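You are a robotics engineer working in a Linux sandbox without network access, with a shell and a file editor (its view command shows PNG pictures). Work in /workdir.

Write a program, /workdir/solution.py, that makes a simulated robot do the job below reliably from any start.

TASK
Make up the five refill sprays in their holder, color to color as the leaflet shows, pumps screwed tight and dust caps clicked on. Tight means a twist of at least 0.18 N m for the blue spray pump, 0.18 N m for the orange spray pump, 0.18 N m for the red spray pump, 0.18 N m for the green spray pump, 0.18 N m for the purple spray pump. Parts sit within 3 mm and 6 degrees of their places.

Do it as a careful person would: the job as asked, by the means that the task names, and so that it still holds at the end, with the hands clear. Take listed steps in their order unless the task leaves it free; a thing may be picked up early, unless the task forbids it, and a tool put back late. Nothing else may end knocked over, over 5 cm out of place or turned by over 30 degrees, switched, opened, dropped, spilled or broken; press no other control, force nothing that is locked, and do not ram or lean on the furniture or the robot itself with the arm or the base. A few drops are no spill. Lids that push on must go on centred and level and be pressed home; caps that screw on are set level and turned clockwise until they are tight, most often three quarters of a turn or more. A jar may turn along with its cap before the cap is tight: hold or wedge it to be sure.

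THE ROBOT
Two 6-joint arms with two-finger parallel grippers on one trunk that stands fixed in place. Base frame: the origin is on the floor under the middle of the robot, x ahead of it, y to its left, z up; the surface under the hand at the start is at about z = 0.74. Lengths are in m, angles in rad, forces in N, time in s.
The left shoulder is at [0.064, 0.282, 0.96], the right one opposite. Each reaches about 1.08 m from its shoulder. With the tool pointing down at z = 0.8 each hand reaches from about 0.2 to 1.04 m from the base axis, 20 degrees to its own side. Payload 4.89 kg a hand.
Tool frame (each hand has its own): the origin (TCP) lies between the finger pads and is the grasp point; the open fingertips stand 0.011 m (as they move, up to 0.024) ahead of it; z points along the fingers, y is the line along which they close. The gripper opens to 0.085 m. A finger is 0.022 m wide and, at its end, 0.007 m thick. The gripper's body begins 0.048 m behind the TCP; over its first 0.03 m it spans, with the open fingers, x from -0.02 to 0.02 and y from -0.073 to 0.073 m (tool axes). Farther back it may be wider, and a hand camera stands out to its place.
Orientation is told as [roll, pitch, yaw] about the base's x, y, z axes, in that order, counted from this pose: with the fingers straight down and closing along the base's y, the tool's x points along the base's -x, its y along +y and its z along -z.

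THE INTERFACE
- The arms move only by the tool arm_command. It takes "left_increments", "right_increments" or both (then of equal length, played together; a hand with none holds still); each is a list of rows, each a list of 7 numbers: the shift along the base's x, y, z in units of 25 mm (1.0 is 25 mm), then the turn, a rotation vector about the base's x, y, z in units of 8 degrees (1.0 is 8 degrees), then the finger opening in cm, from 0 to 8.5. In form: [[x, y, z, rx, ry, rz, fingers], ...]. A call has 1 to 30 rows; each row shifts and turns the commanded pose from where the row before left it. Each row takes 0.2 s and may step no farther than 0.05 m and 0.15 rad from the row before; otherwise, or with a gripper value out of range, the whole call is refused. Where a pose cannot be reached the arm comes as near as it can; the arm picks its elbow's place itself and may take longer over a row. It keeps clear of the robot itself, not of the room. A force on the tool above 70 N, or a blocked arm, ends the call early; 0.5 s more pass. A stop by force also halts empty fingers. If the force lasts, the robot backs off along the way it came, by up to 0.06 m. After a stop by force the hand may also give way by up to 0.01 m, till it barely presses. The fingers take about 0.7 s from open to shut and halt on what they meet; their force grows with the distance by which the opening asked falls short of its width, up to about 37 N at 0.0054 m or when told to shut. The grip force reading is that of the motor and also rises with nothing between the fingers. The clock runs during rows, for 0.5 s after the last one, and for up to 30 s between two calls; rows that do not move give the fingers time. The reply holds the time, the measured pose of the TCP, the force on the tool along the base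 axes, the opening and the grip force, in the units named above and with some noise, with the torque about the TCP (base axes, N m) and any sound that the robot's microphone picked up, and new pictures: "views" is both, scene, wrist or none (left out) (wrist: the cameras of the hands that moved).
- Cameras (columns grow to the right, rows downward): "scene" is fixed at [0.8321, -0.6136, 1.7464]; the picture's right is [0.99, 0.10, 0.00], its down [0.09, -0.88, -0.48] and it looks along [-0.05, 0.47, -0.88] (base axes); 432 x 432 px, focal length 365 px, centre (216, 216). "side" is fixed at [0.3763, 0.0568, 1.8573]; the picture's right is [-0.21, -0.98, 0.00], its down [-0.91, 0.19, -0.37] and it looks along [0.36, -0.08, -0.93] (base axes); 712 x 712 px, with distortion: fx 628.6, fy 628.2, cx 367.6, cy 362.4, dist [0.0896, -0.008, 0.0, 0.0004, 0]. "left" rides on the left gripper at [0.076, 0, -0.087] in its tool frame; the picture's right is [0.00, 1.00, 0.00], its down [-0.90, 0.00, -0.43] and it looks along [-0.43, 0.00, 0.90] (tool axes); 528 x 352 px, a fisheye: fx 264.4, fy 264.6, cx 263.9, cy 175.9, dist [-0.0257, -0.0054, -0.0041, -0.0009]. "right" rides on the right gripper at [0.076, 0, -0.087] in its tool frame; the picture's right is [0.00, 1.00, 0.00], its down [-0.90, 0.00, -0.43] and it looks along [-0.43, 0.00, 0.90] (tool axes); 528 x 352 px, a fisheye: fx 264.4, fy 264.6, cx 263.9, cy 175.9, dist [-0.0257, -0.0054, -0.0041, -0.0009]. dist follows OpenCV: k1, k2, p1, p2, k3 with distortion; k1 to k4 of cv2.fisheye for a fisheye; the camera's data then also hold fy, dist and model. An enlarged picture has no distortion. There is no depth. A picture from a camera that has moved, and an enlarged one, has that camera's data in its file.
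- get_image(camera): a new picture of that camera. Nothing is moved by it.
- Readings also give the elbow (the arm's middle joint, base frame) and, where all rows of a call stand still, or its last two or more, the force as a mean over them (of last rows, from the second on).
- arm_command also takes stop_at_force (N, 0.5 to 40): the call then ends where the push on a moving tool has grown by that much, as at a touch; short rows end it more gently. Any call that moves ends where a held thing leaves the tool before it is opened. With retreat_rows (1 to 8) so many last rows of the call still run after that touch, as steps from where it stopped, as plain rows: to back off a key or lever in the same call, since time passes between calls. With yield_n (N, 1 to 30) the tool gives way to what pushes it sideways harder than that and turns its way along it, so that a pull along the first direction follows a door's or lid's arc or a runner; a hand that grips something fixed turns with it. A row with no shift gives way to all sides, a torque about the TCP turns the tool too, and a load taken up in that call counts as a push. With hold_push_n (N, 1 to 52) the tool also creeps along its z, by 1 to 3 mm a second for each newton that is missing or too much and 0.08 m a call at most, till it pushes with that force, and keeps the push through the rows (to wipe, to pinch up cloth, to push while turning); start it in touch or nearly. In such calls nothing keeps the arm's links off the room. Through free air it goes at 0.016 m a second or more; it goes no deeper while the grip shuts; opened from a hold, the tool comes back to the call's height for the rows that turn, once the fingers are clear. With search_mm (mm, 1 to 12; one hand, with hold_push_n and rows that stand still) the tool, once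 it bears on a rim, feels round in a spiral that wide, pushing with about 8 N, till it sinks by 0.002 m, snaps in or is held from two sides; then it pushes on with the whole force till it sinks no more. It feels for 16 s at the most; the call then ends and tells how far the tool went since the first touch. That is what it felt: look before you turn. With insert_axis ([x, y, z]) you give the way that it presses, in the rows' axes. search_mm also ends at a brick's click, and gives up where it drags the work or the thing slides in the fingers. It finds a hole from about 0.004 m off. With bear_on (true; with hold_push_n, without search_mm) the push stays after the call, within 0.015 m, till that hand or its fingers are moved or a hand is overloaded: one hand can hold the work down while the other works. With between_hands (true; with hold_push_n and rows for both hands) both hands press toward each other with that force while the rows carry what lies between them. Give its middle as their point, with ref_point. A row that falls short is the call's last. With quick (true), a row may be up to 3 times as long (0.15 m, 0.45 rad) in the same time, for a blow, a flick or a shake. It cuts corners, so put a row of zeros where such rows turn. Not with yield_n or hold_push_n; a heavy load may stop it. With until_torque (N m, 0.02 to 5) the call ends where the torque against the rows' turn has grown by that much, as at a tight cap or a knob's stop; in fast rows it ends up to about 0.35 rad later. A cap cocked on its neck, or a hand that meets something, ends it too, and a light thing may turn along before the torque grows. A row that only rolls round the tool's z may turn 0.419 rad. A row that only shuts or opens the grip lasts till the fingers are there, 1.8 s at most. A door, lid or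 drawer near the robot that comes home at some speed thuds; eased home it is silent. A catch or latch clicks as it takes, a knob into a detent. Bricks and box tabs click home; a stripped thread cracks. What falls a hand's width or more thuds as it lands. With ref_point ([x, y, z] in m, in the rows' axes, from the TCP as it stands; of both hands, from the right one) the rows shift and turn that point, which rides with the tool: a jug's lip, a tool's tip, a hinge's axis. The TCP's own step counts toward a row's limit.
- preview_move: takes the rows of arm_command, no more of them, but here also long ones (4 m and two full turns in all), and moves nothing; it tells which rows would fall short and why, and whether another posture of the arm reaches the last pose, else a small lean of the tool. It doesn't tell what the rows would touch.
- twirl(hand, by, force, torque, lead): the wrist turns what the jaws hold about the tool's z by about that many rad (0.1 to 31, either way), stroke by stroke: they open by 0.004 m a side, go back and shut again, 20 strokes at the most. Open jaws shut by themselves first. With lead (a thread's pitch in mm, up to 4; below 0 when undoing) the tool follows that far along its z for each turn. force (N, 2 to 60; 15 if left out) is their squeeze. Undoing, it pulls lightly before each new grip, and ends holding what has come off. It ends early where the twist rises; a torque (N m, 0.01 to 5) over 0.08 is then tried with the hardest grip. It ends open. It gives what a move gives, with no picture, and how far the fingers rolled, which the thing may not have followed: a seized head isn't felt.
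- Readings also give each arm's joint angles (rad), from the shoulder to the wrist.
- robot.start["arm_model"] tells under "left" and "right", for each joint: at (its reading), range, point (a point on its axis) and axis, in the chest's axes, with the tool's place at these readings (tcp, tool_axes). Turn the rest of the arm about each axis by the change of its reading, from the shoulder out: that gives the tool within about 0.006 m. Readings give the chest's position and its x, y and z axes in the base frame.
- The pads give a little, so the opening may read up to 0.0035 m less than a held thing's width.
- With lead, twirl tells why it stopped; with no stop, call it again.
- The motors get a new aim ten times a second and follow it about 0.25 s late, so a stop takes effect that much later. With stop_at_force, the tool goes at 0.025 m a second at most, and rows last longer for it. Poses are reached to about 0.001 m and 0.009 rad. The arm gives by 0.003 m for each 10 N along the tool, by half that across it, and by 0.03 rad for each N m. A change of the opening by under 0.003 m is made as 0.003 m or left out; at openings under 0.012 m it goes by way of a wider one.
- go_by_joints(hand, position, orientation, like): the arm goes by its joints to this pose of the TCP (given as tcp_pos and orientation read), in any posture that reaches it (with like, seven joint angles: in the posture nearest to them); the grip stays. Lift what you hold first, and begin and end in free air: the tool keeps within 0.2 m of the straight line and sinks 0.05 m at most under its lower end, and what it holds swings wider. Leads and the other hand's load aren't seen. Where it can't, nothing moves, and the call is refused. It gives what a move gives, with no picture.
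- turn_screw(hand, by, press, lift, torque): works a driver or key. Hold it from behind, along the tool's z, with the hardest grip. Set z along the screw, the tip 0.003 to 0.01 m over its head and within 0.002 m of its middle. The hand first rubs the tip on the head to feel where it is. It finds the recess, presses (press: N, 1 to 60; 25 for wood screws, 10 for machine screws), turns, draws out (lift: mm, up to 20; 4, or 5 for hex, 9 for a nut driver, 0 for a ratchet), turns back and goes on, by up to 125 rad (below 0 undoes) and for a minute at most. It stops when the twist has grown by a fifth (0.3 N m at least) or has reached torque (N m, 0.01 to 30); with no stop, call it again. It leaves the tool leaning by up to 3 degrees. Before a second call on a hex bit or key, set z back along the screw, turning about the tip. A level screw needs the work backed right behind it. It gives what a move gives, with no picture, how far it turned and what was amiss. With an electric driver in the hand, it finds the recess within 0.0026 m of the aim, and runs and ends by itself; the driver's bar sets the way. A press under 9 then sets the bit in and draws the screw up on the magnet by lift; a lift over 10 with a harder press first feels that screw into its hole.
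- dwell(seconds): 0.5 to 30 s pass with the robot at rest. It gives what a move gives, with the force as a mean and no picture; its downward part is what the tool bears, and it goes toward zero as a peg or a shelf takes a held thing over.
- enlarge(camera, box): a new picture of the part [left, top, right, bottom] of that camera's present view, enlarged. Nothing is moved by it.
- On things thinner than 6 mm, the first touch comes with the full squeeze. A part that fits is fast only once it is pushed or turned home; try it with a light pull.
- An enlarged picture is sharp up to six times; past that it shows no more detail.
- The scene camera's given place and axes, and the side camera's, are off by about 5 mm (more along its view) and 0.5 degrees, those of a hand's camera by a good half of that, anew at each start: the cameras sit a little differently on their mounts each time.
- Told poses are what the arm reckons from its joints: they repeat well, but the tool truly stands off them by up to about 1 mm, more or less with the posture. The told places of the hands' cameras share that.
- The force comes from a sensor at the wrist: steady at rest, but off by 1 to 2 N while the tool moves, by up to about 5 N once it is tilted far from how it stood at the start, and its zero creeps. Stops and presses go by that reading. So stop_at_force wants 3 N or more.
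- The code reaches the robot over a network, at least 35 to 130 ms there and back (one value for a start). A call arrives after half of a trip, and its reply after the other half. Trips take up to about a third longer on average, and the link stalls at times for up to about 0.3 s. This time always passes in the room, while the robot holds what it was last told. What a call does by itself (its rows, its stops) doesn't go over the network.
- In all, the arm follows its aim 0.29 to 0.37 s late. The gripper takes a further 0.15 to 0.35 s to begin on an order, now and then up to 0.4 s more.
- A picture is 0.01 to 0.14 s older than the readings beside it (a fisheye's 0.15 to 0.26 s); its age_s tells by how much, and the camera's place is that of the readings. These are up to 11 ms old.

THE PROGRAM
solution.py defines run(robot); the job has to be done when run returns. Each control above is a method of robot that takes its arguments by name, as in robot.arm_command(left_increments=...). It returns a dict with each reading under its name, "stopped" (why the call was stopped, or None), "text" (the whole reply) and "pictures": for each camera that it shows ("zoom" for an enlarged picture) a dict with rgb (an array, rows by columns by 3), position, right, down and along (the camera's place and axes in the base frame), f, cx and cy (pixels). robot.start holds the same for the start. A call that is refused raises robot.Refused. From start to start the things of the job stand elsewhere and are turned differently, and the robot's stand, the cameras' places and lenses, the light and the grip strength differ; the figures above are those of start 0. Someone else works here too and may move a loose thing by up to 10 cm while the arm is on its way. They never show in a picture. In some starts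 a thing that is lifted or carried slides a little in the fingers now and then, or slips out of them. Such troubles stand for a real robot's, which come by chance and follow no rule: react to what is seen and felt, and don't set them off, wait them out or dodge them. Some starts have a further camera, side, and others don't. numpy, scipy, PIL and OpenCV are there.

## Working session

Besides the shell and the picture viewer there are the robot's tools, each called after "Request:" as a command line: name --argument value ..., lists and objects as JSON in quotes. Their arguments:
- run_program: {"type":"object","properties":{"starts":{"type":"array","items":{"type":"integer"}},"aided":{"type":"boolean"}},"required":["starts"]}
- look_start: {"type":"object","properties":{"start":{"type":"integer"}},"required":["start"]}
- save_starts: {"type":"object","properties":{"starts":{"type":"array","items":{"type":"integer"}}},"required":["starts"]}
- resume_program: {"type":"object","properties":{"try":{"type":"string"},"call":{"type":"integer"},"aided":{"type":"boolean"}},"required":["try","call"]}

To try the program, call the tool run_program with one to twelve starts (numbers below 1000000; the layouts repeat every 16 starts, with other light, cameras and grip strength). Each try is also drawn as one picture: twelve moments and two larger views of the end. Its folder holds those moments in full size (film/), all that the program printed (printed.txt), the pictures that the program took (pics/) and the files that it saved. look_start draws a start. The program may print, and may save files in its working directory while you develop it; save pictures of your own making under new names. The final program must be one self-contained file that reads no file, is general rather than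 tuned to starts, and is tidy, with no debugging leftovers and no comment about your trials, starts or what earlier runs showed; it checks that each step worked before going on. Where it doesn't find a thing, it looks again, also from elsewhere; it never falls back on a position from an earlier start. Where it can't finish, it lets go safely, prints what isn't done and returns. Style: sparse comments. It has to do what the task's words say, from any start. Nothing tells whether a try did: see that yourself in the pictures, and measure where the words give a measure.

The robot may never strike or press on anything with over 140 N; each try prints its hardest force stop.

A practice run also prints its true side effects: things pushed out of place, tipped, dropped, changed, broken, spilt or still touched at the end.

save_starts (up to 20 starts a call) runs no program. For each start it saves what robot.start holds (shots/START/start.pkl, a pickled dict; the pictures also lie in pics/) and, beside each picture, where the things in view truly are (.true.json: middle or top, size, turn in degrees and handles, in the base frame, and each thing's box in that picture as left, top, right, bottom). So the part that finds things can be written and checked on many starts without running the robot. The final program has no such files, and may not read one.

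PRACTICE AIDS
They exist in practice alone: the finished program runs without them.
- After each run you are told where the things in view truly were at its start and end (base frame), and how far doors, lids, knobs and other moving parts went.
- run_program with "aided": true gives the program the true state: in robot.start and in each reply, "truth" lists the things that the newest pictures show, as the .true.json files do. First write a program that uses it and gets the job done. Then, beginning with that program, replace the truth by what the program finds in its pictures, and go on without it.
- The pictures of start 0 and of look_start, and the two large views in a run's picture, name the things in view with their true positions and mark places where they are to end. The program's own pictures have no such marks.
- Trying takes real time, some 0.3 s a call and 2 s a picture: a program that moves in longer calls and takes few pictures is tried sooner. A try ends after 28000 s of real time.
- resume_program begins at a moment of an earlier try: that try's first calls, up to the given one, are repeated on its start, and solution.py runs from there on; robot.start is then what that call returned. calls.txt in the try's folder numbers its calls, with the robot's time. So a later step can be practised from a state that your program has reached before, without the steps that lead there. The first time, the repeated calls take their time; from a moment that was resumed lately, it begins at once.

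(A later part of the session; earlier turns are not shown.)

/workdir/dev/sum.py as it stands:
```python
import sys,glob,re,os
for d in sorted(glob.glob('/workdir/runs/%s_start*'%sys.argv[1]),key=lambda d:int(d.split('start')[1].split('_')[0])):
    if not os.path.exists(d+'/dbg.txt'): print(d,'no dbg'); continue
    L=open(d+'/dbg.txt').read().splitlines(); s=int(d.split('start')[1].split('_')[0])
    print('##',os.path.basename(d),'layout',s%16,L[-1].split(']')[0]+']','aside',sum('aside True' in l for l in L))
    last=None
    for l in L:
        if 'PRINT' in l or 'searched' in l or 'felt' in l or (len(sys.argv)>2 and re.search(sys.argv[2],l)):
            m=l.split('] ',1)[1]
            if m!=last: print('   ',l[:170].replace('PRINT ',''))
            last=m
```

Request:
run_program --starts '[1000,1001,1002,1003,1004,1005,1006,1007,1008,1009,1010,1011]'

```text
start 1000: the program ran to its end; ended at 1850 s after 662 calls; force stops 0; side effects: none; picture: runs/020_start1000/film.png
truly, at the start (base frame, m): bottle holder middle [0.742, 0.11, 0.76], turned -90.0 degrees; blue refill bottle middle [0.646, 0.22, 0.789], turned -153.0 degrees; blue refill pod middle [0.694, 0.44, 0.762], turned -90.0 degrees; orange refill bottle middle [1.038, 0.492, 0.789], turned -27.0 degrees; orange refill pod middle [0.737, 0.598, 0.758], turned -59.0 degrees; red refill bottle middle [0.844, -0.056, 0.789], turned -44.0 degrees; red refill pod middle [0.824, 0.364, 0.762], turned 176.0 degrees; green refill bottle middle [0.668, 0.602, 0.789], turned -156.0 degrees; green refill pod middle [0.694, -0.27, 0.762], turned -90.0 degrees; purple refill bottle middle [0.957, -0.174, 0.789], turned -130.0 degrees; purple refill pod middle [0.694, -0.17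, 0.762], turned -90.0 degrees; blue spray pump middle [0.653, 0.289, 0.754], turned -144.0 degrees; blue dust cap middle [0.538, 0.194, 0.754], turned 113.0 degrees; orange spray pump middle [0.892, 0.469, 0.756], turned 9.0 degrees; orange dust cap middle [0.576, 0.398, 0.754], turned -133.0 degrees; red spray pump middle [0.76, 0.44, 0.805], turned -90.0 degrees
truly, at the end (base frame, m): bottle holder middle [0.742, 0.11, 0.76], turned -90.0 degrees; blue refill bottle middle [0.75, 0.246, 0.799], turned -179.0 degrees; blue refill pod middle [0.75, 0.246, 0.838], turned -101.0 degrees; orange refill bottle middle [0.75, 0.178, 0.799], turned -91.0 degrees; orange refill pod middle [0.75, 0.178, 0.838], turned -93.0 degrees; red refill bottle middle [0.75, 0.11, 0.799], turned 2.0 degrees; red refill pod middle [0.749, 0.11, 0.838], turned 152.0 degrees; green refill bottle middle [0.75, 0.042, 0.799], turned 92.0 degrees; green refill pod middle [0.75, 0.042, 0.838], turned -55.0 degrees; purple refill bottle middle [0.75, -0.026, 0.799], turned -88.0 degrees; purple refill pod middle [0.75, -0.025, 0.838], turned -83.0 degrees; blue spray pump middle [0.75, 0.246, 0.829], turned -6.0 degrees; blue dust cap middle [0.75, 0.246, 0.874], turned 119.0 degrees; orange spray pump middle [0.75, 0.178, 0.829], turned -112.0 degrees; orange dust cap middle [0.75, 0.178, 0.874], turned -160.0 degrees; red spray pump middle [0.75, 0.11, 0.829], turned -115.0 degrees
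All five sprays are made up.

start 1001: the program ran to its end; ended at 2125 s after 787 calls; force stops 0; side effects: none; picture: runs/020_start1001/film.png
truly, at the start (base frame, m): bottle holder middle [0.795, -0.065, 0.76], turned -90.0 degrees; blue refill bottle middle [0.878, 0.259, 0.793], turned -113.0 degrees; blue refill pod middle [0.744, 0.29, 0.762], turned -90.0 degrees; orange refill bottle middle [0.725, 0.497, 0.789], turned -39.0 degrees; orange refill pod middle [0.622, 0.058, 0.758], turned 153.0 degrees; red refill bottle middle [0.977, -0.42, 0.789], turned 81.0 degrees; red refill pod middle [0.879, 0.499, 0.758], turned -5.0 degrees; green refill bottle middle [0.682, 0.294, 0.793], turned -173.0 degrees; green refill pod middle [0.758, -0.388, 0.762], turned -97.0 degrees; purple refill bottle middle [0.682, -0.138, 0.789], turned 154.0 degrees; purple refill pod middle [0.744, -0.32, 0.762], turned -90.0 degrees; blue spray pump middle [0.939, 0.38, 0.756], turned -47.0 degrees; blue dust cap middle [0.703, 0.117, 0.754], turned 139.0 degrees; orange spray pump middle [0.553, 0.079, 0.756], turned 18.0 degrees; orange dust cap middle [0.985, 0.296, 0.754], turned 103.0 degrees; red spray pump middle [0.834, 0.346, 0.76], turned 1.0 degrees
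truly, at the end (base frame, m): bottle holder middle [0.795, -0.065, 0.76], turned -90.0 degrees; blue refill bottle middle [0.802, 0.071, 0.799], turned -88.0 degrees; blue refill pod middle [0.802, 0.071, 0.838], turned -104.0 degrees; orange refill bottle middle [0.803, 0.003, 0.799], turned -88.0 degrees; orange refill pod middle [0.803, 0.003, 0.838], turned 152.0 degrees; red refill bottle middle [0.803, -0.065, 0.799], turned -179.0 degrees; red refill pod middle [0.803, -0.065, 0.838], turned 43.0 degrees; green refill bottle middle [0.802, -0.133, 0.799], turned -89.0 degrees; green refill pod middle [0.802, -0.132, 0.838], turned -88.0 degrees; purple refill bottle middle [0.803, -0.201, 0.799], turned 91.0 degrees; purple refill pod middle [0.803, -0.201, 0.838], turned -76.0 degrees; blue spray pump middle [0.802, 0.071, 0.829], turned -87.0 degrees; blue dust cap middle [0.802, 0.071, 0.874], turned 144.0 degrees; orange spray pump middle [0.803, 0.003, 0.829], turned 176.0 degrees; orange dust cap middle [0.803, 0.003, 0.874], turned 91.0 degrees; red spray pump middle [0.803, -0.065, 0.829], turned 179.0 degrees
the part has slipped out of the left hand
the part has slipped out of the left hand
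All five sprays are made up.

start 1002: the program ran to its end; ended at 1984 s after 695 calls; force stops 0; side effects: none; picture: runs/020_start1002/film.png
truly, at the start (base frame, m): bottle holder middle [0.797, -0.02, 0.76], turned 60.0 degrees; blue refill bottle middle [0.881, 0.544, 0.789], turned 140.0 degrees; blue refill pod middle [0.827, 0.382, 0.762], turned 166.0 degrees; orange refill bottle middle [0.801, 0.195, 0.789], turned -162.0 degrees; orange refill pod middle [0.905, 0.319, 0.762], turned -70.0 degrees; red refill bottle middle [0.889, -0.503, 0.789], turned -104.0 degrees; red refill pod middle [0.767, 0.489, 0.758], turned 84.0 degrees; green refill bottle middle [1.126, 0.333, 0.789], turned 177.0 degrees; green refill pod middle [0.794, -0.37, 0.762], turned -90.0 degrees; purple refill bottle middle [1.028, -0.358, 0.789], turned 103.0 degrees; purple refill pod middle [0.794, -0.27, 0.762], turned -90.0 degrees; blue spray pump middle [0.948, 0.415, 0.76], turned -163.0 degrees; blue dust cap middle [0.958, 0.121, 0.754], turned -24.0 degrees; orange spray pump middle [0.57, 0.272, 0.755], turned 157.0 degrees; orange dust cap middle [1.011, 0.312, 0.754], turned 29.0 degrees; red spray pump middle [0.86, 0.34, 0.805], turned -90.0 degrees
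truly, at the end (base frame, m): bottle holder middle [0.797, -0.02, 0.76], turned 60.0 degrees; blue refill bottle middle [0.721, -0.133, 0.799], turned 150.0 degrees; blue refill pod middle [0.72, -0.133, 0.838], turned 142.0 degrees; orange refill bottle middle [0.755, -0.075, 0.799], turned -121.0 degrees; orange refill pod middle [0.756, -0.075, 0.838], turned -107.0 degrees; red refill bottle middle [0.79, -0.016, 0.799], turned -31.0 degrees; red refill pod middle [0.79, -0.016, 0.838], turned 50.0 degrees; green refill bottle middle [0.825, 0.043, 0.799], turned 61.0 degrees; green refill pod middle [0.825, 0.043, 0.838], turned -150.0 degrees; purple refill bottle middle [0.859, 0.101, 0.799], turned 151.0 degrees; purple refill pod middle [0.859, 0.1, 0.838], turned 79.0 degrees; blue spray pump middle [0.721, -0.133, 0.829], turned 114.0 degrees; blue dust cap middle [0.721, -0.133, 0.874], turned -36.0 degrees; orange spray pump middle [0.755, -0.075, 0.829], turned 29.0 degrees; orange dust cap middle [0.755, -0.075, 0.874], turned -7.0 degrees; red spray pump middle [0.79, -0.016, 0.829], turned -116.0 degrees
All five sprays are made up.

start 1003: the program ran to its end; ended at 1792 s after 650 calls; force stops 0; side effects: none; picture: runs/020_start1003/film.png
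truly, at the start (base frame, m): bottle holder middle [0.8, 0.019, 0.76], turned -88.0 degrees; blue refill bottle middle [0.646, 0.499, 0.789], turned -71.0 degrees; blue refill pod middle [0.744, 0.34, 0.762], turned -90.0 degrees; orange refill bottle middle [0.895, 0.376, 0.793], turned -49.0 degrees; orange refill pod middle [0.677, 0.124, 0.758], turned 170.0 degrees; red refill bottle middle [0.516, -0.107, 0.789], turned -107.0 degrees; red refill pod middle [0.507, 0.116, 0.758], turned -52.0 degrees; green refill bottle middle [1.03, 0.392, 0.789], turned -65.0 degrees; green refill pod middle [0.757, -0.338, 0.762], turned -96.0 degrees; purple refill bottle middle [0.695, 0.059, 0.789], turned 3.0 degrees; purple refill pod middle [0.744, -0.27, 0.762], turned -90.0 degrees; blue spray pump middle [0.92, 0.308, 0.759], turned 166.0 degrees; blue dust cap middle [0.901, 0.187, 0.754], turned 54.0 degrees; orange spray pump middle [0.812, 0.484, 0.756], turned 120.0 degrees; orange dust cap middle [0.862, 0.49, 0.754], turned -150.0 degrees; red spray pump middle [0.764, 0.286, 0.759], turned 11.0 degrees
truly, at the end (base frame, m): bottle holder middle [0.8, 0.019, 0.76], turned -88.0 degrees; blue refill bottle middle [0.803, 0.155, 0.799], turned -86.0 degrees; blue refill pod middle [0.802, 0.155, 0.838], turned -103.0 degrees; orange refill bottle middle [0.806, 0.087, 0.799], turned 2.0 degrees; orange refill pod middle [0.805, 0.087, 0.838], turned 172.0 degrees; red refill bottle middle [0.808, 0.02, 0.799], turned -176.0 degrees; red refill pod middle [0.808, 0.019, 0.838], turned -47.0 degrees; green refill bottle middle [0.81, -0.049, 0.799], turned -176.0 degrees; green refill pod middle [0.81, -0.048, 0.838], turned -81.0 degrees; purple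 refill bottle middle [0.813, -0.117, 0.799], turned -88.0 degrees; purple refill pod middle [0.814, -0.117, 0.838], turned -71.0 degrees; blue spray pump middle [0.803, 0.155, 0.829], turned 67.0 degrees; blue dust cap middle [0.803, 0.155, 0.874], turned 46.0 degrees; orange spray pump middle [0.806, 0.087, 0.829], turned 163.0 degrees; orange dust cap middle [0.806, 0.087, 0.874], turned -179.0 degrees; red spray pump middle [0.808, 0.02, 0.829], turned 153.0 degrees
All five sprays are made up.

start 1004: the program ran to its end; ended at 1998 s after 758 calls; force stops 0; side effects: none; picture: runs/020_start1004/film.png
truly, at the start (base frame, m): bottle holder middle [0.795, 0.052, 0.76], turned 153.0 degrees; blue refill bottle middle [0.94, 0.318, 0.793], turned -90.0 degrees; blue refill pod middle [0.794, 0.39, 0.762], turned -90.0 degrees; orange refill bottle middle [0.88, 0.576, 0.789], turned -91.0 degrees; orange refill pod middle [0.754, 0.342, 0.762], turned -33.0 degrees; red refill bottle middle [0.704, -0.113, 0.789], turned 61.0 degrees; red refill pod middle [0.772, 0.232, 0.758], turned 45.0 degrees; green refill bottle middle [1.061, 0.333, 0.789], turned 136.0 degrees; green refill pod middle [0.811, -0.285, 0.762], turned -164.0 degrees; purple refill bottle middle [0.946, -0.24, 0.793], turned -176.0 degrees; purple refill pod middle [0.794, -0.22, 0.762], turned -90.0 degrees; blue spray pump middle [0.974, 0.537, 0.755], turned 91.0 degrees; blue dust cap middle [0.652, 0.473, 0.754], turned -120.0 degrees; orange spray pump middle [0.897, 0.236, 0.755], turned -112.0 degrees; orange dust cap middle [0.714, 0.237, 0.754], turned -92.0 degrees; red spray pump middle [0.88, 0.381, 0.759], turned 10.0 degrees
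truly, at the end (base frame, m): bottle holder middle [0.795, 0.052, 0.76], turned 153.0 degrees; blue refill bottle middle [0.912, -0.017, 0.799], turned -117.0 degrees; blue refill pod middle [0.912, -0.017, 0.838], turned -112.0 degrees; orange refill bottle middle [0.852, 0.014, 0.799], turned -115.0 degrees; orange refill pod middle [0.853, 0.014, 0.838], turned 43.0 degrees; red refill bottle middle [0.792, 0.045, 0.799], turned 63.0 degrees; red refill pod middle [0.792, 0.045, 0.838], turned 33.0 degrees; green refill bottle middle [0.73, 0.076, 0.799], turned 153.0 degrees; green refill pod middle [0.73, 0.076, 0.838], turned -135.0 degrees; purple refill bottle middle [0.67, 0.106, 0.799], turned 155.0 degrees; purple refill pod middle [0.67, 0.106, 0.838], turned -58.0 degrees; blue spray pump middle [0.912, -0.017, 0.829], turned -152.0 degrees; blue dust cap middle [0.912, -0.017, 0.874], turned 36.0 degrees; orange spray pump middle [0.852, 0.014, 0.829], turned 66.0 degrees; orange dust cap middle [0.852, 0.014, 0.874], turned -24.0 degrees; red spray pump middle [0.792, 0.045, 0.829], turned 58.0 degrees
All five sprays are made up.

start 1005: the program ran to its end; ended at 1946 s after 700 calls; force stops 0; side effects: none; picture: runs/020_start1005/film.png
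truly, at the start (base frame, m): bottle holder middle [0.74, 0.05, 0.76], turned -91.0 degrees; blue refill bottle middle [0.856, 0.159, 0.789], turned 84.0 degrees; blue refill pod middle [0.695, 0.4, 0.762], turned -102.0 degrees; orange refill bottle middle [0.746, 0.571, 0.789], turned 37.0 degrees; orange refill pod middle [0.499, 0.178, 0.758], turned 131.0 degrees; red refill bottle middle [0.92, -0.226, 0.789], turned 6.0 degrees; red refill pod middle [0.821, 0.408, 0.762], turned -30.0 degrees; green refill bottle middle [0.966, 0.312, 0.789], turned 117.0 degrees; green refill pod middle [0.694, -0.32, 0.762], turned -90.0 degrees; purple refill bottle middle [0.846, -0.085, 0.789], turned 15.0 degrees; purple refill pod middle [0.721, -0.271, 0.762], turned 104.0 degrees; blue spray pump middle [0.855, 0.223, 0.765], turned -6.0 degrees; blue dust cap middle [0.649, 0.148, 0.754], turned 112.0 degrees; orange spray pump middle [0.581, 0.228, 0.756], turned 96.0 degrees; orange dust cap middle [0.448, 0.423, 0.754], turned -3.0 degrees; red spray pump middle [0.777, 0.367, 0.76], turned -128.0 degrees
truly, at the end (base frame, m): bottle holder middle [0.74, 0.05, 0.76], turned -91.0 degrees; blue refill bottle middle [0.75, 0.186, 0.799], turned 90.0 degrees; blue refill pod middle [0.75, 0.185, 0.838], turned -119.0 degrees; orange refill bottle middle [0.749, 0.118, 0.799], turned 90.0 degrees; orange refill pod middle [0.749, 0.118, 0.838], turned 138.0 degrees; red refill bottle middle [0.748, 0.05, 0.799], turned 91.0 degrees; red refill pod middle [0.748, 0.051, 0.838], turned -56.0 degrees; green refill bottle middle [0.747, -0.017, 0.799], turned 91.0 degrees; green refill pod middle [0.747, -0.017, 0.838], turned -68.0 degrees; purple refill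 bottle middle [0.745, -0.086, 0.799], turned 91.0 degrees; purple refill pod middle [0.745, -0.086, 0.838], turned 111.0 degrees; blue spray pump middle [0.75, 0.186, 0.829], turned 84.0 degrees; blue dust cap middle [0.75, 0.186, 0.874], turned 123.0 degrees; orange spray pump middle [0.749, 0.118, 0.829], turned 171.0 degrees; orange dust cap middle [0.749, 0.118, 0.874], turned -33.0 degrees; red spray pump middle [0.748, 0.05, 0.829], turned -173.0 degrees
the fingers did not close on the red pump as they should
All five sprays are made up.

start 1006: the program ran to its end; ended at 2030 s after 705 calls; force stops 0; side effects: none; picture: runs/020_start1006/film.png
truly, at the start (base frame, m): bottle holder middle [0.779, -0.034, 0.76], turned -87.0 degrees; blue refill bottle middle [0.615, 0.071, 0.789], turned -74.0 degrees; blue refill pod middle [0.751, 0.321, 0.762], turned -96.0 degrees; orange refill bottle middle [0.786, 0.465, 0.789], turned 102.0 degrees; orange refill pod middle [0.897, 0.037, 0.758], turned -86.0 degrees; red refill bottle middle [0.886, -0.328, 0.793], turned -71.0 degrees; red refill pod middle [0.694, 0.298, 0.762], turned 111.0 degrees; green refill bottle middle [0.491, 0.341, 0.789], turned 155.0 degrees; green refill pod middle [0.744, -0.42, 0.762], turned -90.0 degrees; purple refill bottle middle [0.586, -0.127, 0.789], turned -46.0 degrees; purple refill pod middle [0.777, -0.363, 0.762], turned -25.0 degrees; blue spray pump middle [0.899, 0.391, 0.76], turned -75.0 degrees; blue dust cap middle [0.883, 0.243, 0.758], turned 108.0 degrees; orange spray pump middle [0.949, 0.25, 0.755], turned -39.0 degrees; orange dust cap middle [0.966, 0.361, 0.754], turned -141.0 degrees; red spray pump middle [0.759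, 0.362, 0.76], turned -58.0 degrees
truly, at the end (base frame, m): bottle holder middle [0.779, -0.034, 0.76], turned -87.0 degrees; blue refill bottle middle [0.779, 0.102, 0.799], turned -86.0 degrees; blue refill pod middle [0.779, 0.102, 0.838], turned -113.0 degrees; orange refill bottle middle [0.784, 0.035, 0.799], turned 3.0 degrees; orange refill pod middle [0.783, 0.034, 0.838], turned -79.0 degrees; red refill bottle middle [0.787, -0.033, 0.799], turned 6.0 degrees; red refill pod middle [0.787, -0.033, 0.838], turned 86.0 degrees; green refill bottle middle [0.791, -0.102, 0.799], turned -86.0 degrees; green refill pod middle [0.791, -0.101, 0.838], turned -71.0 degrees; purple refill bottle middle [0.794, -0.169, 0.799], turned 4.0 degrees; purple refill pod middle [0.794, -0.169, 0.838], turned -8.0 degrees; blue spray pump middle [0.779, 0.102, 0.829], turned -162.0 degrees; blue dust cap middle [0.779, 0.102, 0.874], turned 90.0 degrees; orange spray pump middle [0.784, 0.035, 0.829], turned -47.0 degrees; orange dust cap middle [0.784, 0.035, 0.874], turned -170.0 degrees; red spray pump middle [0.787, -0.033, 0.829], turned -180.0 degrees
All five sprays are made up.

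start 1007: the program ran to its end; ended at 1978 s after 679 calls; force stops 0; side effects: none; picture: runs/020_start1007/film.png
truly, at the start (base frame, m): bottle holder middle [0.832, 0.047, 0.76], turned -93.0 degrees; blue refill bottle middle [0.953, 0.161, 0.789], turned -38.0 degrees; blue refill pod middle [0.794, 0.39, 0.762], turned -90.0 degrees; orange refill bottle middle [1.07, 0.551, 0.789], turned -35.0 degrees; orange refill pod middle [0.657, 0.147, 0.758], turned 68.0 degrees; red refill bottle middle [0.94, -0.32, 0.793], turned -90.0 degrees; red refill pod middle [0.726, 0.32, 0.762], turned -52.0 degrees; green refill bottle middle [1.076, 0.436, 0.789], turned 34.0 degrees; green refill pod middle [0.791, -0.283, 0.762], turned 99.0 degrees; purple refill bottle middle [1.019, -0.406, 0.789], turned 58.0 degrees; purple refill pod middle [0.794, -0.22, 0.762], turned -90.0 degrees; blue spray pump middle [0.634, 0.208, 0.756], turned 26.0 degrees; blue dust cap middle [0.708, 0.124, 0.754], turned 87.0 degrees; orange spray pump middle [0.707, 0.034, 0.756], turned -102.0 degrees; orange dust cap middle [0.744, 0.197, 0.754], turned -77.0 degrees; red spray pump middle [0.86, 0.39, 0.805], turned -90.0 degrees
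truly, at the end (base frame, m): bottle holder middle [0.832, 0.047, 0.76], turned -93.0 degrees; blue refill bottle middle [0.846, 0.182, 0.799], turned 0.0 degrees; blue refill pod middle [0.846, 0.182, 0.838], turned -111.0 degrees; orange refill bottle middle [0.843, 0.115, 0.799], turned -2.0 degrees; orange refill pod middle [0.843, 0.114, 0.838], turned 74.0 degrees; red refill bottle middle [0.84, 0.046, 0.799], turned -2.0 degrees; red refill pod middle [0.839, 0.046, 0.838], turned -69.0 degrees; green refill bottle middle [0.837, -0.022, 0.799], turned -91.0 degrees; green refill pod middle [0.836, -0.022, 0.838], turned 114.0 degrees; purple refill bottle middle [0.835, -0.09, 0.799], turned -3.0 degrees; purple refill pod middle [0.835, -0.09, 0.838], turned -89.0 degrees; blue spray pump middle [0.846, 0.182, 0.829], turned 164.0 degrees; blue dust cap middle [0.846, 0.182, 0.874], turned 94.0 degrees; orange spray pump middle [0.843, 0.115, 0.829], turned 164.0 degrees; orange dust cap middle [0.843, 0.115, 0.874], turned -84.0 degrees; red spray pump middle [0.84, 0.046, 0.829], turned -140.0 degrees
All five sprays are made up.

start 1008: the program ran to its end; ended at 1936 s after 707 calls; force stops 0; side effects: none; picture: runs/020_start1008/film.png
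truly, at the start (base frame, m): bottle holder middle [0.732, -0.066, 0.76], turned 55.0 degrees; blue refill bottle middle [0.824, 0.477, 0.789], turned -152.0 degrees; blue refill pod middle [0.695, 0.252, 0.762], turned 13.0 degrees; orange refill bottle middle [0.644, 0.481, 0.789], turned 174.0 degrees; orange refill pod middle [0.854, 0.348, 0.762], turned 101.0 degrees; red refill bottle middle [0.807, -0.536, 0.789], turned 108.0 degrees; red refill pod middle [0.698, 0.435, 0.758], turned -115.0 degrees; green refill bottle middle [0.493, 0.37, 0.789], turned -19.0 degrees; green refill pod middle [0.698, -0.388, 0.762], turned 47.0 degrees; purple refill bottle middle [1.036, -0.293, 0.789], turned 174.0 degrees; purple refill pod middle [0.694, -0.32, 0.762], turned -90.0 degrees; blue spray pump middle [0.939, 0.326, 0.756], turned -153.0 degrees; blue dust cap middle [0.796, 0.159, 0.754], turned -92.0 degrees; orange spray pump middle [0.637, 0.18, 0.769], turned 65.0 degrees; orange dust cap middle [0.547, 0.095, 0.754], turned 28.0 degrees; red spray pump middle [0.78, 0.289, 0.759], turned -124.0 degrees
truly, at the end (base frame, m): bottle holder middle [0.732, -0.066, 0.76], turned 55.0 degrees; blue refill bottle middle [0.648, -0.172, 0.799], turned -123.0 degrees; blue refill pod middle [0.648, -0.173, 0.838], turned -25.0 degrees; orange refill bottle middle [0.687, -0.117, 0.799], turned 57.0 degrees; orange refill pod middle [0.686, -0.116, 0.838], turned 66.0 degrees; red refill bottle middle [0.725, -0.061, 0.799], turned 145.0 degrees; red refill pod middle [0.725, -0.061, 0.838], turned -156.0 degrees; green refill bottle middle [0.765, -0.005, 0.799], turned -125.0 degrees; green refill pod middle [0.765, -0.005, 0.838], turned 78.0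 degrees; purple refill bottle middle [0.804, 0.05, 0.799], turned -36.0 degrees; purple refill pod middle [0.804, 0.049, 0.838], turned -68.0 degrees; blue spray pump middle [0.648, -0.172, 0.829], turned 138.0 degrees; blue dust cap middle [0.648, -0.172, 0.874], turned -119.0 degrees; orange spray pump middle [0.687, -0.117, 0.829], turned -28.0 degrees; orange dust cap middle [0.687, -0.117, 0.874], turned 10.0 degrees; red spray pump middle [0.725, -0.061, 0.829], turned -42.0 degrees
the orange cap is not where it was
All five sprays are made up.

start 1009: the program ran to its end; ended at 1945 s after 697 calls; force stops 0; side effects: none; picture: runs/020_start1009/film.png
truly, at the start (base frame, m): bottle holder middle [0.742, 0.06, 0.76], turned -90.0 degrees; blue refill bottle middle [0.841, 0.145, 0.789], turned 113.0 degrees; blue refill pod middle [0.694, 0.39, 0.762], turned -90.0 degrees; orange refill bottle middle [0.698, 0.553, 0.789], turned -126.0 degrees; orange refill pod middle [0.559, 0.549, 0.758], turned 0.0 degrees; red refill bottle middle [0.642, -0.328, 0.793], turned 180.0 degrees; red refill pod middle [0.823, 0.37, 0.762], turned -160.0 degrees; green refill bottle middle [0.978, 0.428, 0.789], turned 86.0 degrees; green refill pod middle [0.698, -0.282, 0.762], turned -28.0 degrees; purple refill bottle middle [0.959, -0.212, 0.789], turned 24.0 degrees; purple refill pod middle [0.694, -0.22, 0.762], turned -90.0 degrees; blue spray pump middle [0.559, 0.174, 0.756], turned 106.0 degrees; blue dust cap middle [0.632, 0.444, 0.758], turned 71.0 degrees; orange spray pump middle [0.644, 0.102, 0.756], turned -87.0 degrees; orange dust cap middle [0.531, 0.13, 0.754], turned -83.0 degrees; red spray pump middle [0.774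, 0.368, 0.759], turned 119.0 degrees
truly, at the end (base frame, m): bottle holder middle [0.742, 0.06, 0.76], turned -90.0 degrees; blue refill bottle middle [0.75, 0.196, 0.799], turned 91.0 degrees; blue refill pod middle [0.751, 0.197, 0.838], turned -108.0 degrees; orange refill bottle middle [0.75, 0.129, 0.799], turned -91.0 degrees; orange refill pod middle [0.75, 0.129, 0.838], turned -40.0 degrees; red refill bottle middle [0.75, 0.06, 0.799], turned -90.0 degrees; red refill pod middle [0.75, 0.059, 0.838], turned 178.0 degrees; green refill bottle middle [0.75, -0.008, 0.799], turned -1.0 degrees; green refill pod middle [0.749, -0.008, 0.838], turned -8.0 degrees; purple refill bottle middle [0.75, -0.076, 0.799], turned 92.0 degrees; purple refill pod middle [0.749, -0.076, 0.838], turned -76.0 degrees; blue spray pump middle [0.75, 0.196, 0.829], turned 180.0 degrees; blue dust cap middle [0.75, 0.196, 0.874], turned 44.0 degrees; orange spray pump middle [0.75, 0.129, 0.829], turned 163.0 degrees; orange dust cap middle [0.75, 0.129, 0.874], turned -75.0 degrees; red spray pump middle [0.75, 0.06, 0.829], turned 153.0 degrees
the red pump is not where it was
All five sprays are made up.

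start 1010: the program ran to its end; ended at 1881 s after 671 calls; force stops 0; side effects: none; picture: runs/020_start1010/film.png
truly, at the start (base frame, m): bottle holder middle [0.801, 0.0, 0.76], turned -92.0 degrees; blue refill bottle middle [0.874, 0.312, 0.793], turned -65.0 degrees; blue refill pod middle [0.744, 0.34, 0.762], turned -90.0 degrees; orange refill bottle middle [0.876, 0.508, 0.789], turned 63.0 degrees; orange refill pod middle [0.704, 0.348, 0.762], turned 14.0 degrees; red refill bottle middle [0.694, -0.053, 0.789], turned 86.0 degrees; red refill pod middle [0.728, 0.512, 0.758], turned -154.0 degrees; green refill bottle middle [0.607, 0.117, 0.789], turned -173.0 degrees; green refill pod middle [0.744, -0.37, 0.762], turned -90.0 degrees; purple refill bottle middle [0.657, -0.161, 0.789], turned 178.0 degrees; purple refill pod middle [0.744, -0.27, 0.762], turned -90.0 degrees; blue spray pump middle [1.049, 0.283, 0.755], turned 138.0 degrees; blue dust cap middle [0.59, 0.199, 0.754], turned -80.0 degrees; orange spray pump middle [0.684, 0.046, 0.756], turned -69.0 degrees; orange dust cap middle [0.6, 0.464, 0.754], turned 77.0 degrees; red spray pump middle [0.81, 0.34, 0.805], turned -90.0 degrees
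truly, at the end (base frame, m): bottle holder middle [0.8, 0.0, 0.76], turned -92.0 degrees; blue refill bottle middle [0.812, 0.136, 0.799], turned -90.0 degrees; blue refill pod middle [0.812, 0.136, 0.838], turned -110.0 degrees; orange refill bottle middle [0.81, 0.068, 0.799], turned 0.0 degrees; orange refill pod middle [0.81, 0.067, 0.838], turned -8.0 degrees; red refill bottle middle [0.808, 0.0, 0.799], turned 0.0 degrees; red refill pod middle [0.808, -0.001, 0.838], turned 160.0 degrees; green refill bottle middle [0.806, -0.068, 0.799], turned -90.0 degrees; green refill pod middle [0.806, -0.068, 0.838], turned -68.0 degrees; purple refill bottle middle [0.804, -0.136, 0.799], turned 89.0 degrees; purple refill pod middle [0.804, -0.137, 0.838], turned -78.0 degrees; blue spray pump middle [0.812, 0.136, 0.829], turned 43.0 degrees; blue dust cap middle [0.812, 0.136, 0.874], turned -84.0 degrees; orange spray pump middle [0.81, 0.068, 0.829], turned -177.0 degrees; orange dust cap middle [0.81, 0.068, 0.874], turned 70.0 degrees; red spray pump middle [0.808, 0.0, 0.829], turned -129.0 degrees
the orange cap is not where it was
All five sprays are made up.

start 1011: the program ran to its end; ended at 1765 s after 624 calls; force stops 0; side effects: none; picture: runs/020_start1011/film.png
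truly, at the start (base frame, m): bottle holder middle [0.787, -0.045, 0.76], turned -90.0 degrees; blue refill bottle middle [0.872, 0.304, 0.793], turned -142.0 degrees; blue refill pod middle [0.744, 0.29, 0.762], turned -90.0 degrees; orange refill bottle middle [0.886, 0.146, 0.789], turned 8.0 degrees; orange refill pod middle [0.915, 0.029, 0.758], turned 140.0 degrees; red refill bottle middle [0.987, -0.345, 0.789], turned -30.0 degrees; red refill pod middle [0.596, 0.449, 0.758], turned -156.0 degrees; green refill bottle middle [1.004, 0.333, 0.789], turned -11.0 degrees; green refill pod middle [0.744, -0.42, 0.762], turned -90.0 degrees; purple refill bottle middle [0.887, -0.197, 0.789], turned 106.0 degrees; purple refill pod middle [0.744, -0.32, 0.762], turned -90.0 degrees; blue spray pump middle [0.732, 0.226, 0.76], turned 117.0 degrees; blue dust cap middle [0.872, 0.081, 0.754], turned 164.0 degrees; orange spray pump middle [0.628, 0.082, 0.756], turned 99.0 degrees; orange dust cap middle [0.606, 0.172, 0.754], turned 132.0 degrees; red spray pump middle [0.81, 0.29, 0.805], turned -90.0 degrees
truly, at the end (base frame, m): bottle holder middle [0.787, -0.045, 0.76], turned -90.0 degrees; blue refill bottle middle [0.794, 0.091, 0.799], turned -178.0 degrees; blue refill pod middle [0.795, 0.091, 0.838], turned -101.0 degrees; orange refill bottle middle [0.795, 0.023, 0.799], turned -89.0 degrees; orange refill pod middle [0.795, 0.023, 0.838], turned 136.0 degrees; red refill bottle middle [0.795, -0.045, 0.799], turned -89.0 degrees; red refill pod middle [0.796, -0.045, 0.838], turned 165.0 degrees; green refill bottle middle [0.795, -0.113, 0.799], turned -88.0 degrees; green refill pod middle [0.796, -0.113, 0.838], turned -69.0 degrees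; purple refill bottle middle [0.796, -0.182, 0.799], turned -179.0 degrees; purple refill pod middle [0.796, -0.182, 0.838], turned -76.0 degrees; blue spray pump middle [0.794, 0.091, 0.829], turned 71.0 degrees; blue dust cap middle [0.794, 0.091, 0.874], turned 163.0 degrees; orange spray pump middle [0.795, 0.023, 0.829], turned 167.0 degrees; orange dust cap middle [0.795, 0.023, 0.874], turned 121.0 degrees; red spray pump middle [0.795, -0.045, 0.829], turned -137.0 degrees
the purple pump did not go in
All five sprays are made up.
```

```bash
cd /workdir; grep -cE "" /tmp/q5.txt; grep -E "TROUBLE|NOROUTE|LOST|Error" /tmp/q5.txt | head; pgrep -af python; export OMP_NUM_THREADS=1 OPENBLAS_NUM_THREADS=1; python dev/sum.py 020 | head -80; ls runs | tail -15; wc -l solution.py src/*
```

```text
60
123 yaw-88 26s green pod r b45 g45 w23 room8.3 lift3 1s; STAGE orange pump r b90 g30 w24 room19.6 lift1 1s; TROUBLE there is no room to take the red pump at [0.796 0.289 0.759]; STAGE purple pump r b105 g15 w31 room5.3 lift1 2s; 
134 yaw-92 69s STAGE orange pump l b83 g8 w19 room10.5 lift3 2s; TROUBLE there is no room to take the green cap at [ 0.825 -0.193  0.758]; 
136 yaw134 80s STAGE red bottle l b30 g30 w24 room8.9 lift1 1s; STAGE red pump l b30 g30 w31 room5.7 lift1 43s; TROUBLE there is no room to take the red pod at [0.767 0.368 0.762]; STAGE purple pump r b97 g8 w31 room4.5 lift3 2s; 
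138 yaw59 117s STAGE blue bottle l b45 g45 w24 room30.0 lift1 1s; red pod l b45 g45 w23 room2.8 lift1 0s; STAGE red pump l b30 g30 w31 room6.2 lift1 31s; STAGE blue pump l b90 g0 w31 room10.8 lift3 27s; STAGE red cap l b0 g0 w27 room7.5 lift1 25s; TROUBLE there is no room to take the orange pod at [0.866 0.294 0.762]; STAGE green pump r b90 g0 w31 room11.2 lift3 1s; STAGE orange pump r b90 g0 w31 room10.8 lift1 1s; STAGE green cap l b45 g45 w27 room6.3 lift1 1s; 
156 yaw26 111s purple bottle r b45 g45 w42 room2.3 lift1 0s; STAGE red pump l b105 g15 w31 room3.9 lift1 34s; STAGE blue pod l b0 g0 w23 room14.8 lift1 37s; TROUBLE there is no room to take the orange pod at [0.876 0.424 0.762]; 
## 020_start1000 layout 8 [662 1850s] aside 3
    [379 890s] searched orange pump short by [ 1.7  1.8 -0.3]
    [662 1850s] All five sprays are made up.
## 020_start1001 layout 9 [787 2125s] aside 4
    [110 223s] the part has slipped out of the left hand
    [145 302s] searched orange bottle short by [-2.8  3.3  1.7]
    [197 406s] searched green bottle short by [-0.9  3.3  0.9]
    [391 790s] searched blue pump short by [ 0.507 -1.233 -0.57 ]
    [542 1414s] the part has slipped out of the left hand
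    [787 2125s] All five sprays are made up.
## 020_start1002 layout 10 [695 1984s] aside 4
    [482 1343s] searched orange pump short by [ 2.   1.3 -0.6]
    [695 1984s] All five sprays are made up.
## 020_start1003 layout 11 [650 1792s] aside 2
    [650 1792s] All five sprays are made up.
## 020_start1004 layout 12 [758 1998s] aside 2
    [567 1435s] searched green pump short by [ 5.2 -0.1 -1.6]
    [758 1998s] All five sprays are made up.
## 020_start1005 layout 13 [700 1946s] aside 5
    [357 809s] searched orange pump short by [-1.4  1.6 -1.3]
    [388 968s] the fingers did not close on the red pump as they should
    [700 1946s] All five sprays are made up.
## 020_start1006 layout 14 [705 2030s] aside 4
    [323 660s] searched blue pump short by [2.5 2.  0.7]
    [515 1446s] searched green pump short by [-0.7 -4.3  0.8]
    [705 2030s] All five sprays are made up.
## 020_start1007 layout 15 [679 1978s] aside 3
    [340 720s] searched blue pump short by [-0.725  0.363 -0.559]
    [381 907s] searched orange pump short by [-0.5 -0.3  8.8]
    [383 927s] searched orange pump short by [ 1.1 -0.7 -1.6]
    [669 1958s] searched purple cap short by [ 0.408 -0.43   0.569]
    [679 1978s] All five sprays are made up.
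## 020_start1008 layout 0 [707 1936s] aside 4
    [495 1306s] searched orange pump short by [ 0.327  0.857 -0.47 ]
    [637 1793s] the orange cap is not where it was
    [707 1936s] All five sprays are made up.
## 020_start1009 layout 1 [697 1945s] aside 4
    [362 835s] searched orange pump short by [-4.   1.2 -0.7]
    [390 993s] the red pump is not where it was
    [445 1145s] searched red pump short by [-0.588  0.975 -0.294]
    [697 1945s] All five sprays are made up.
## 020_start1010 layout 2 [671 1881s] aside 2
    [83 185s] searched orange bottle short by [-2.9  4.9  3.7]
    [327 665s] searched blue pump short by [ 0.5  2.1 -0.9]
    [404 1024s] searched red pump short by [ 1.6 -4.3  0.3]
    [447 1225s] searched green pump short by [-1.5 -0.2 -0. ]
    [507 1469s] searched purple pump short by [-0.189 -1.407 -0.181]
    [560 1664s] the orange cap is not where it was
    [671 1881s] All five sprays are made up.
## 020_start1011 layout 3 [624 1765s] aside 0
    [296 601s] searched blue pump short by [ 3.   0.7 -0.8]
    [445 1293s] searched purple pump short by [-0.7 -0.7 71.5]
    [446 1295s] the purple pump did not go in
    [624 1765s] All five sprays are made up.
017_start2
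018_start15
019_start15
020_start1000
020_start1001
020_start1002
020_start1003
020_start1004
020_start1005
020_start1006
020_start1007
020_start1008
020_start1009
020_start1010
020_start1011
  2208 solution.py
   173 src/10_geometry.py
    88 src/15_robot_model.py
   146 src/20_models.py
   212 src/30_view.py
   126 src/40_room.py
   287 src/50_world.py
   448 src/60_plan.py
    89 src/70_arm.py
   590 src/80_job.py
  4367 total
```

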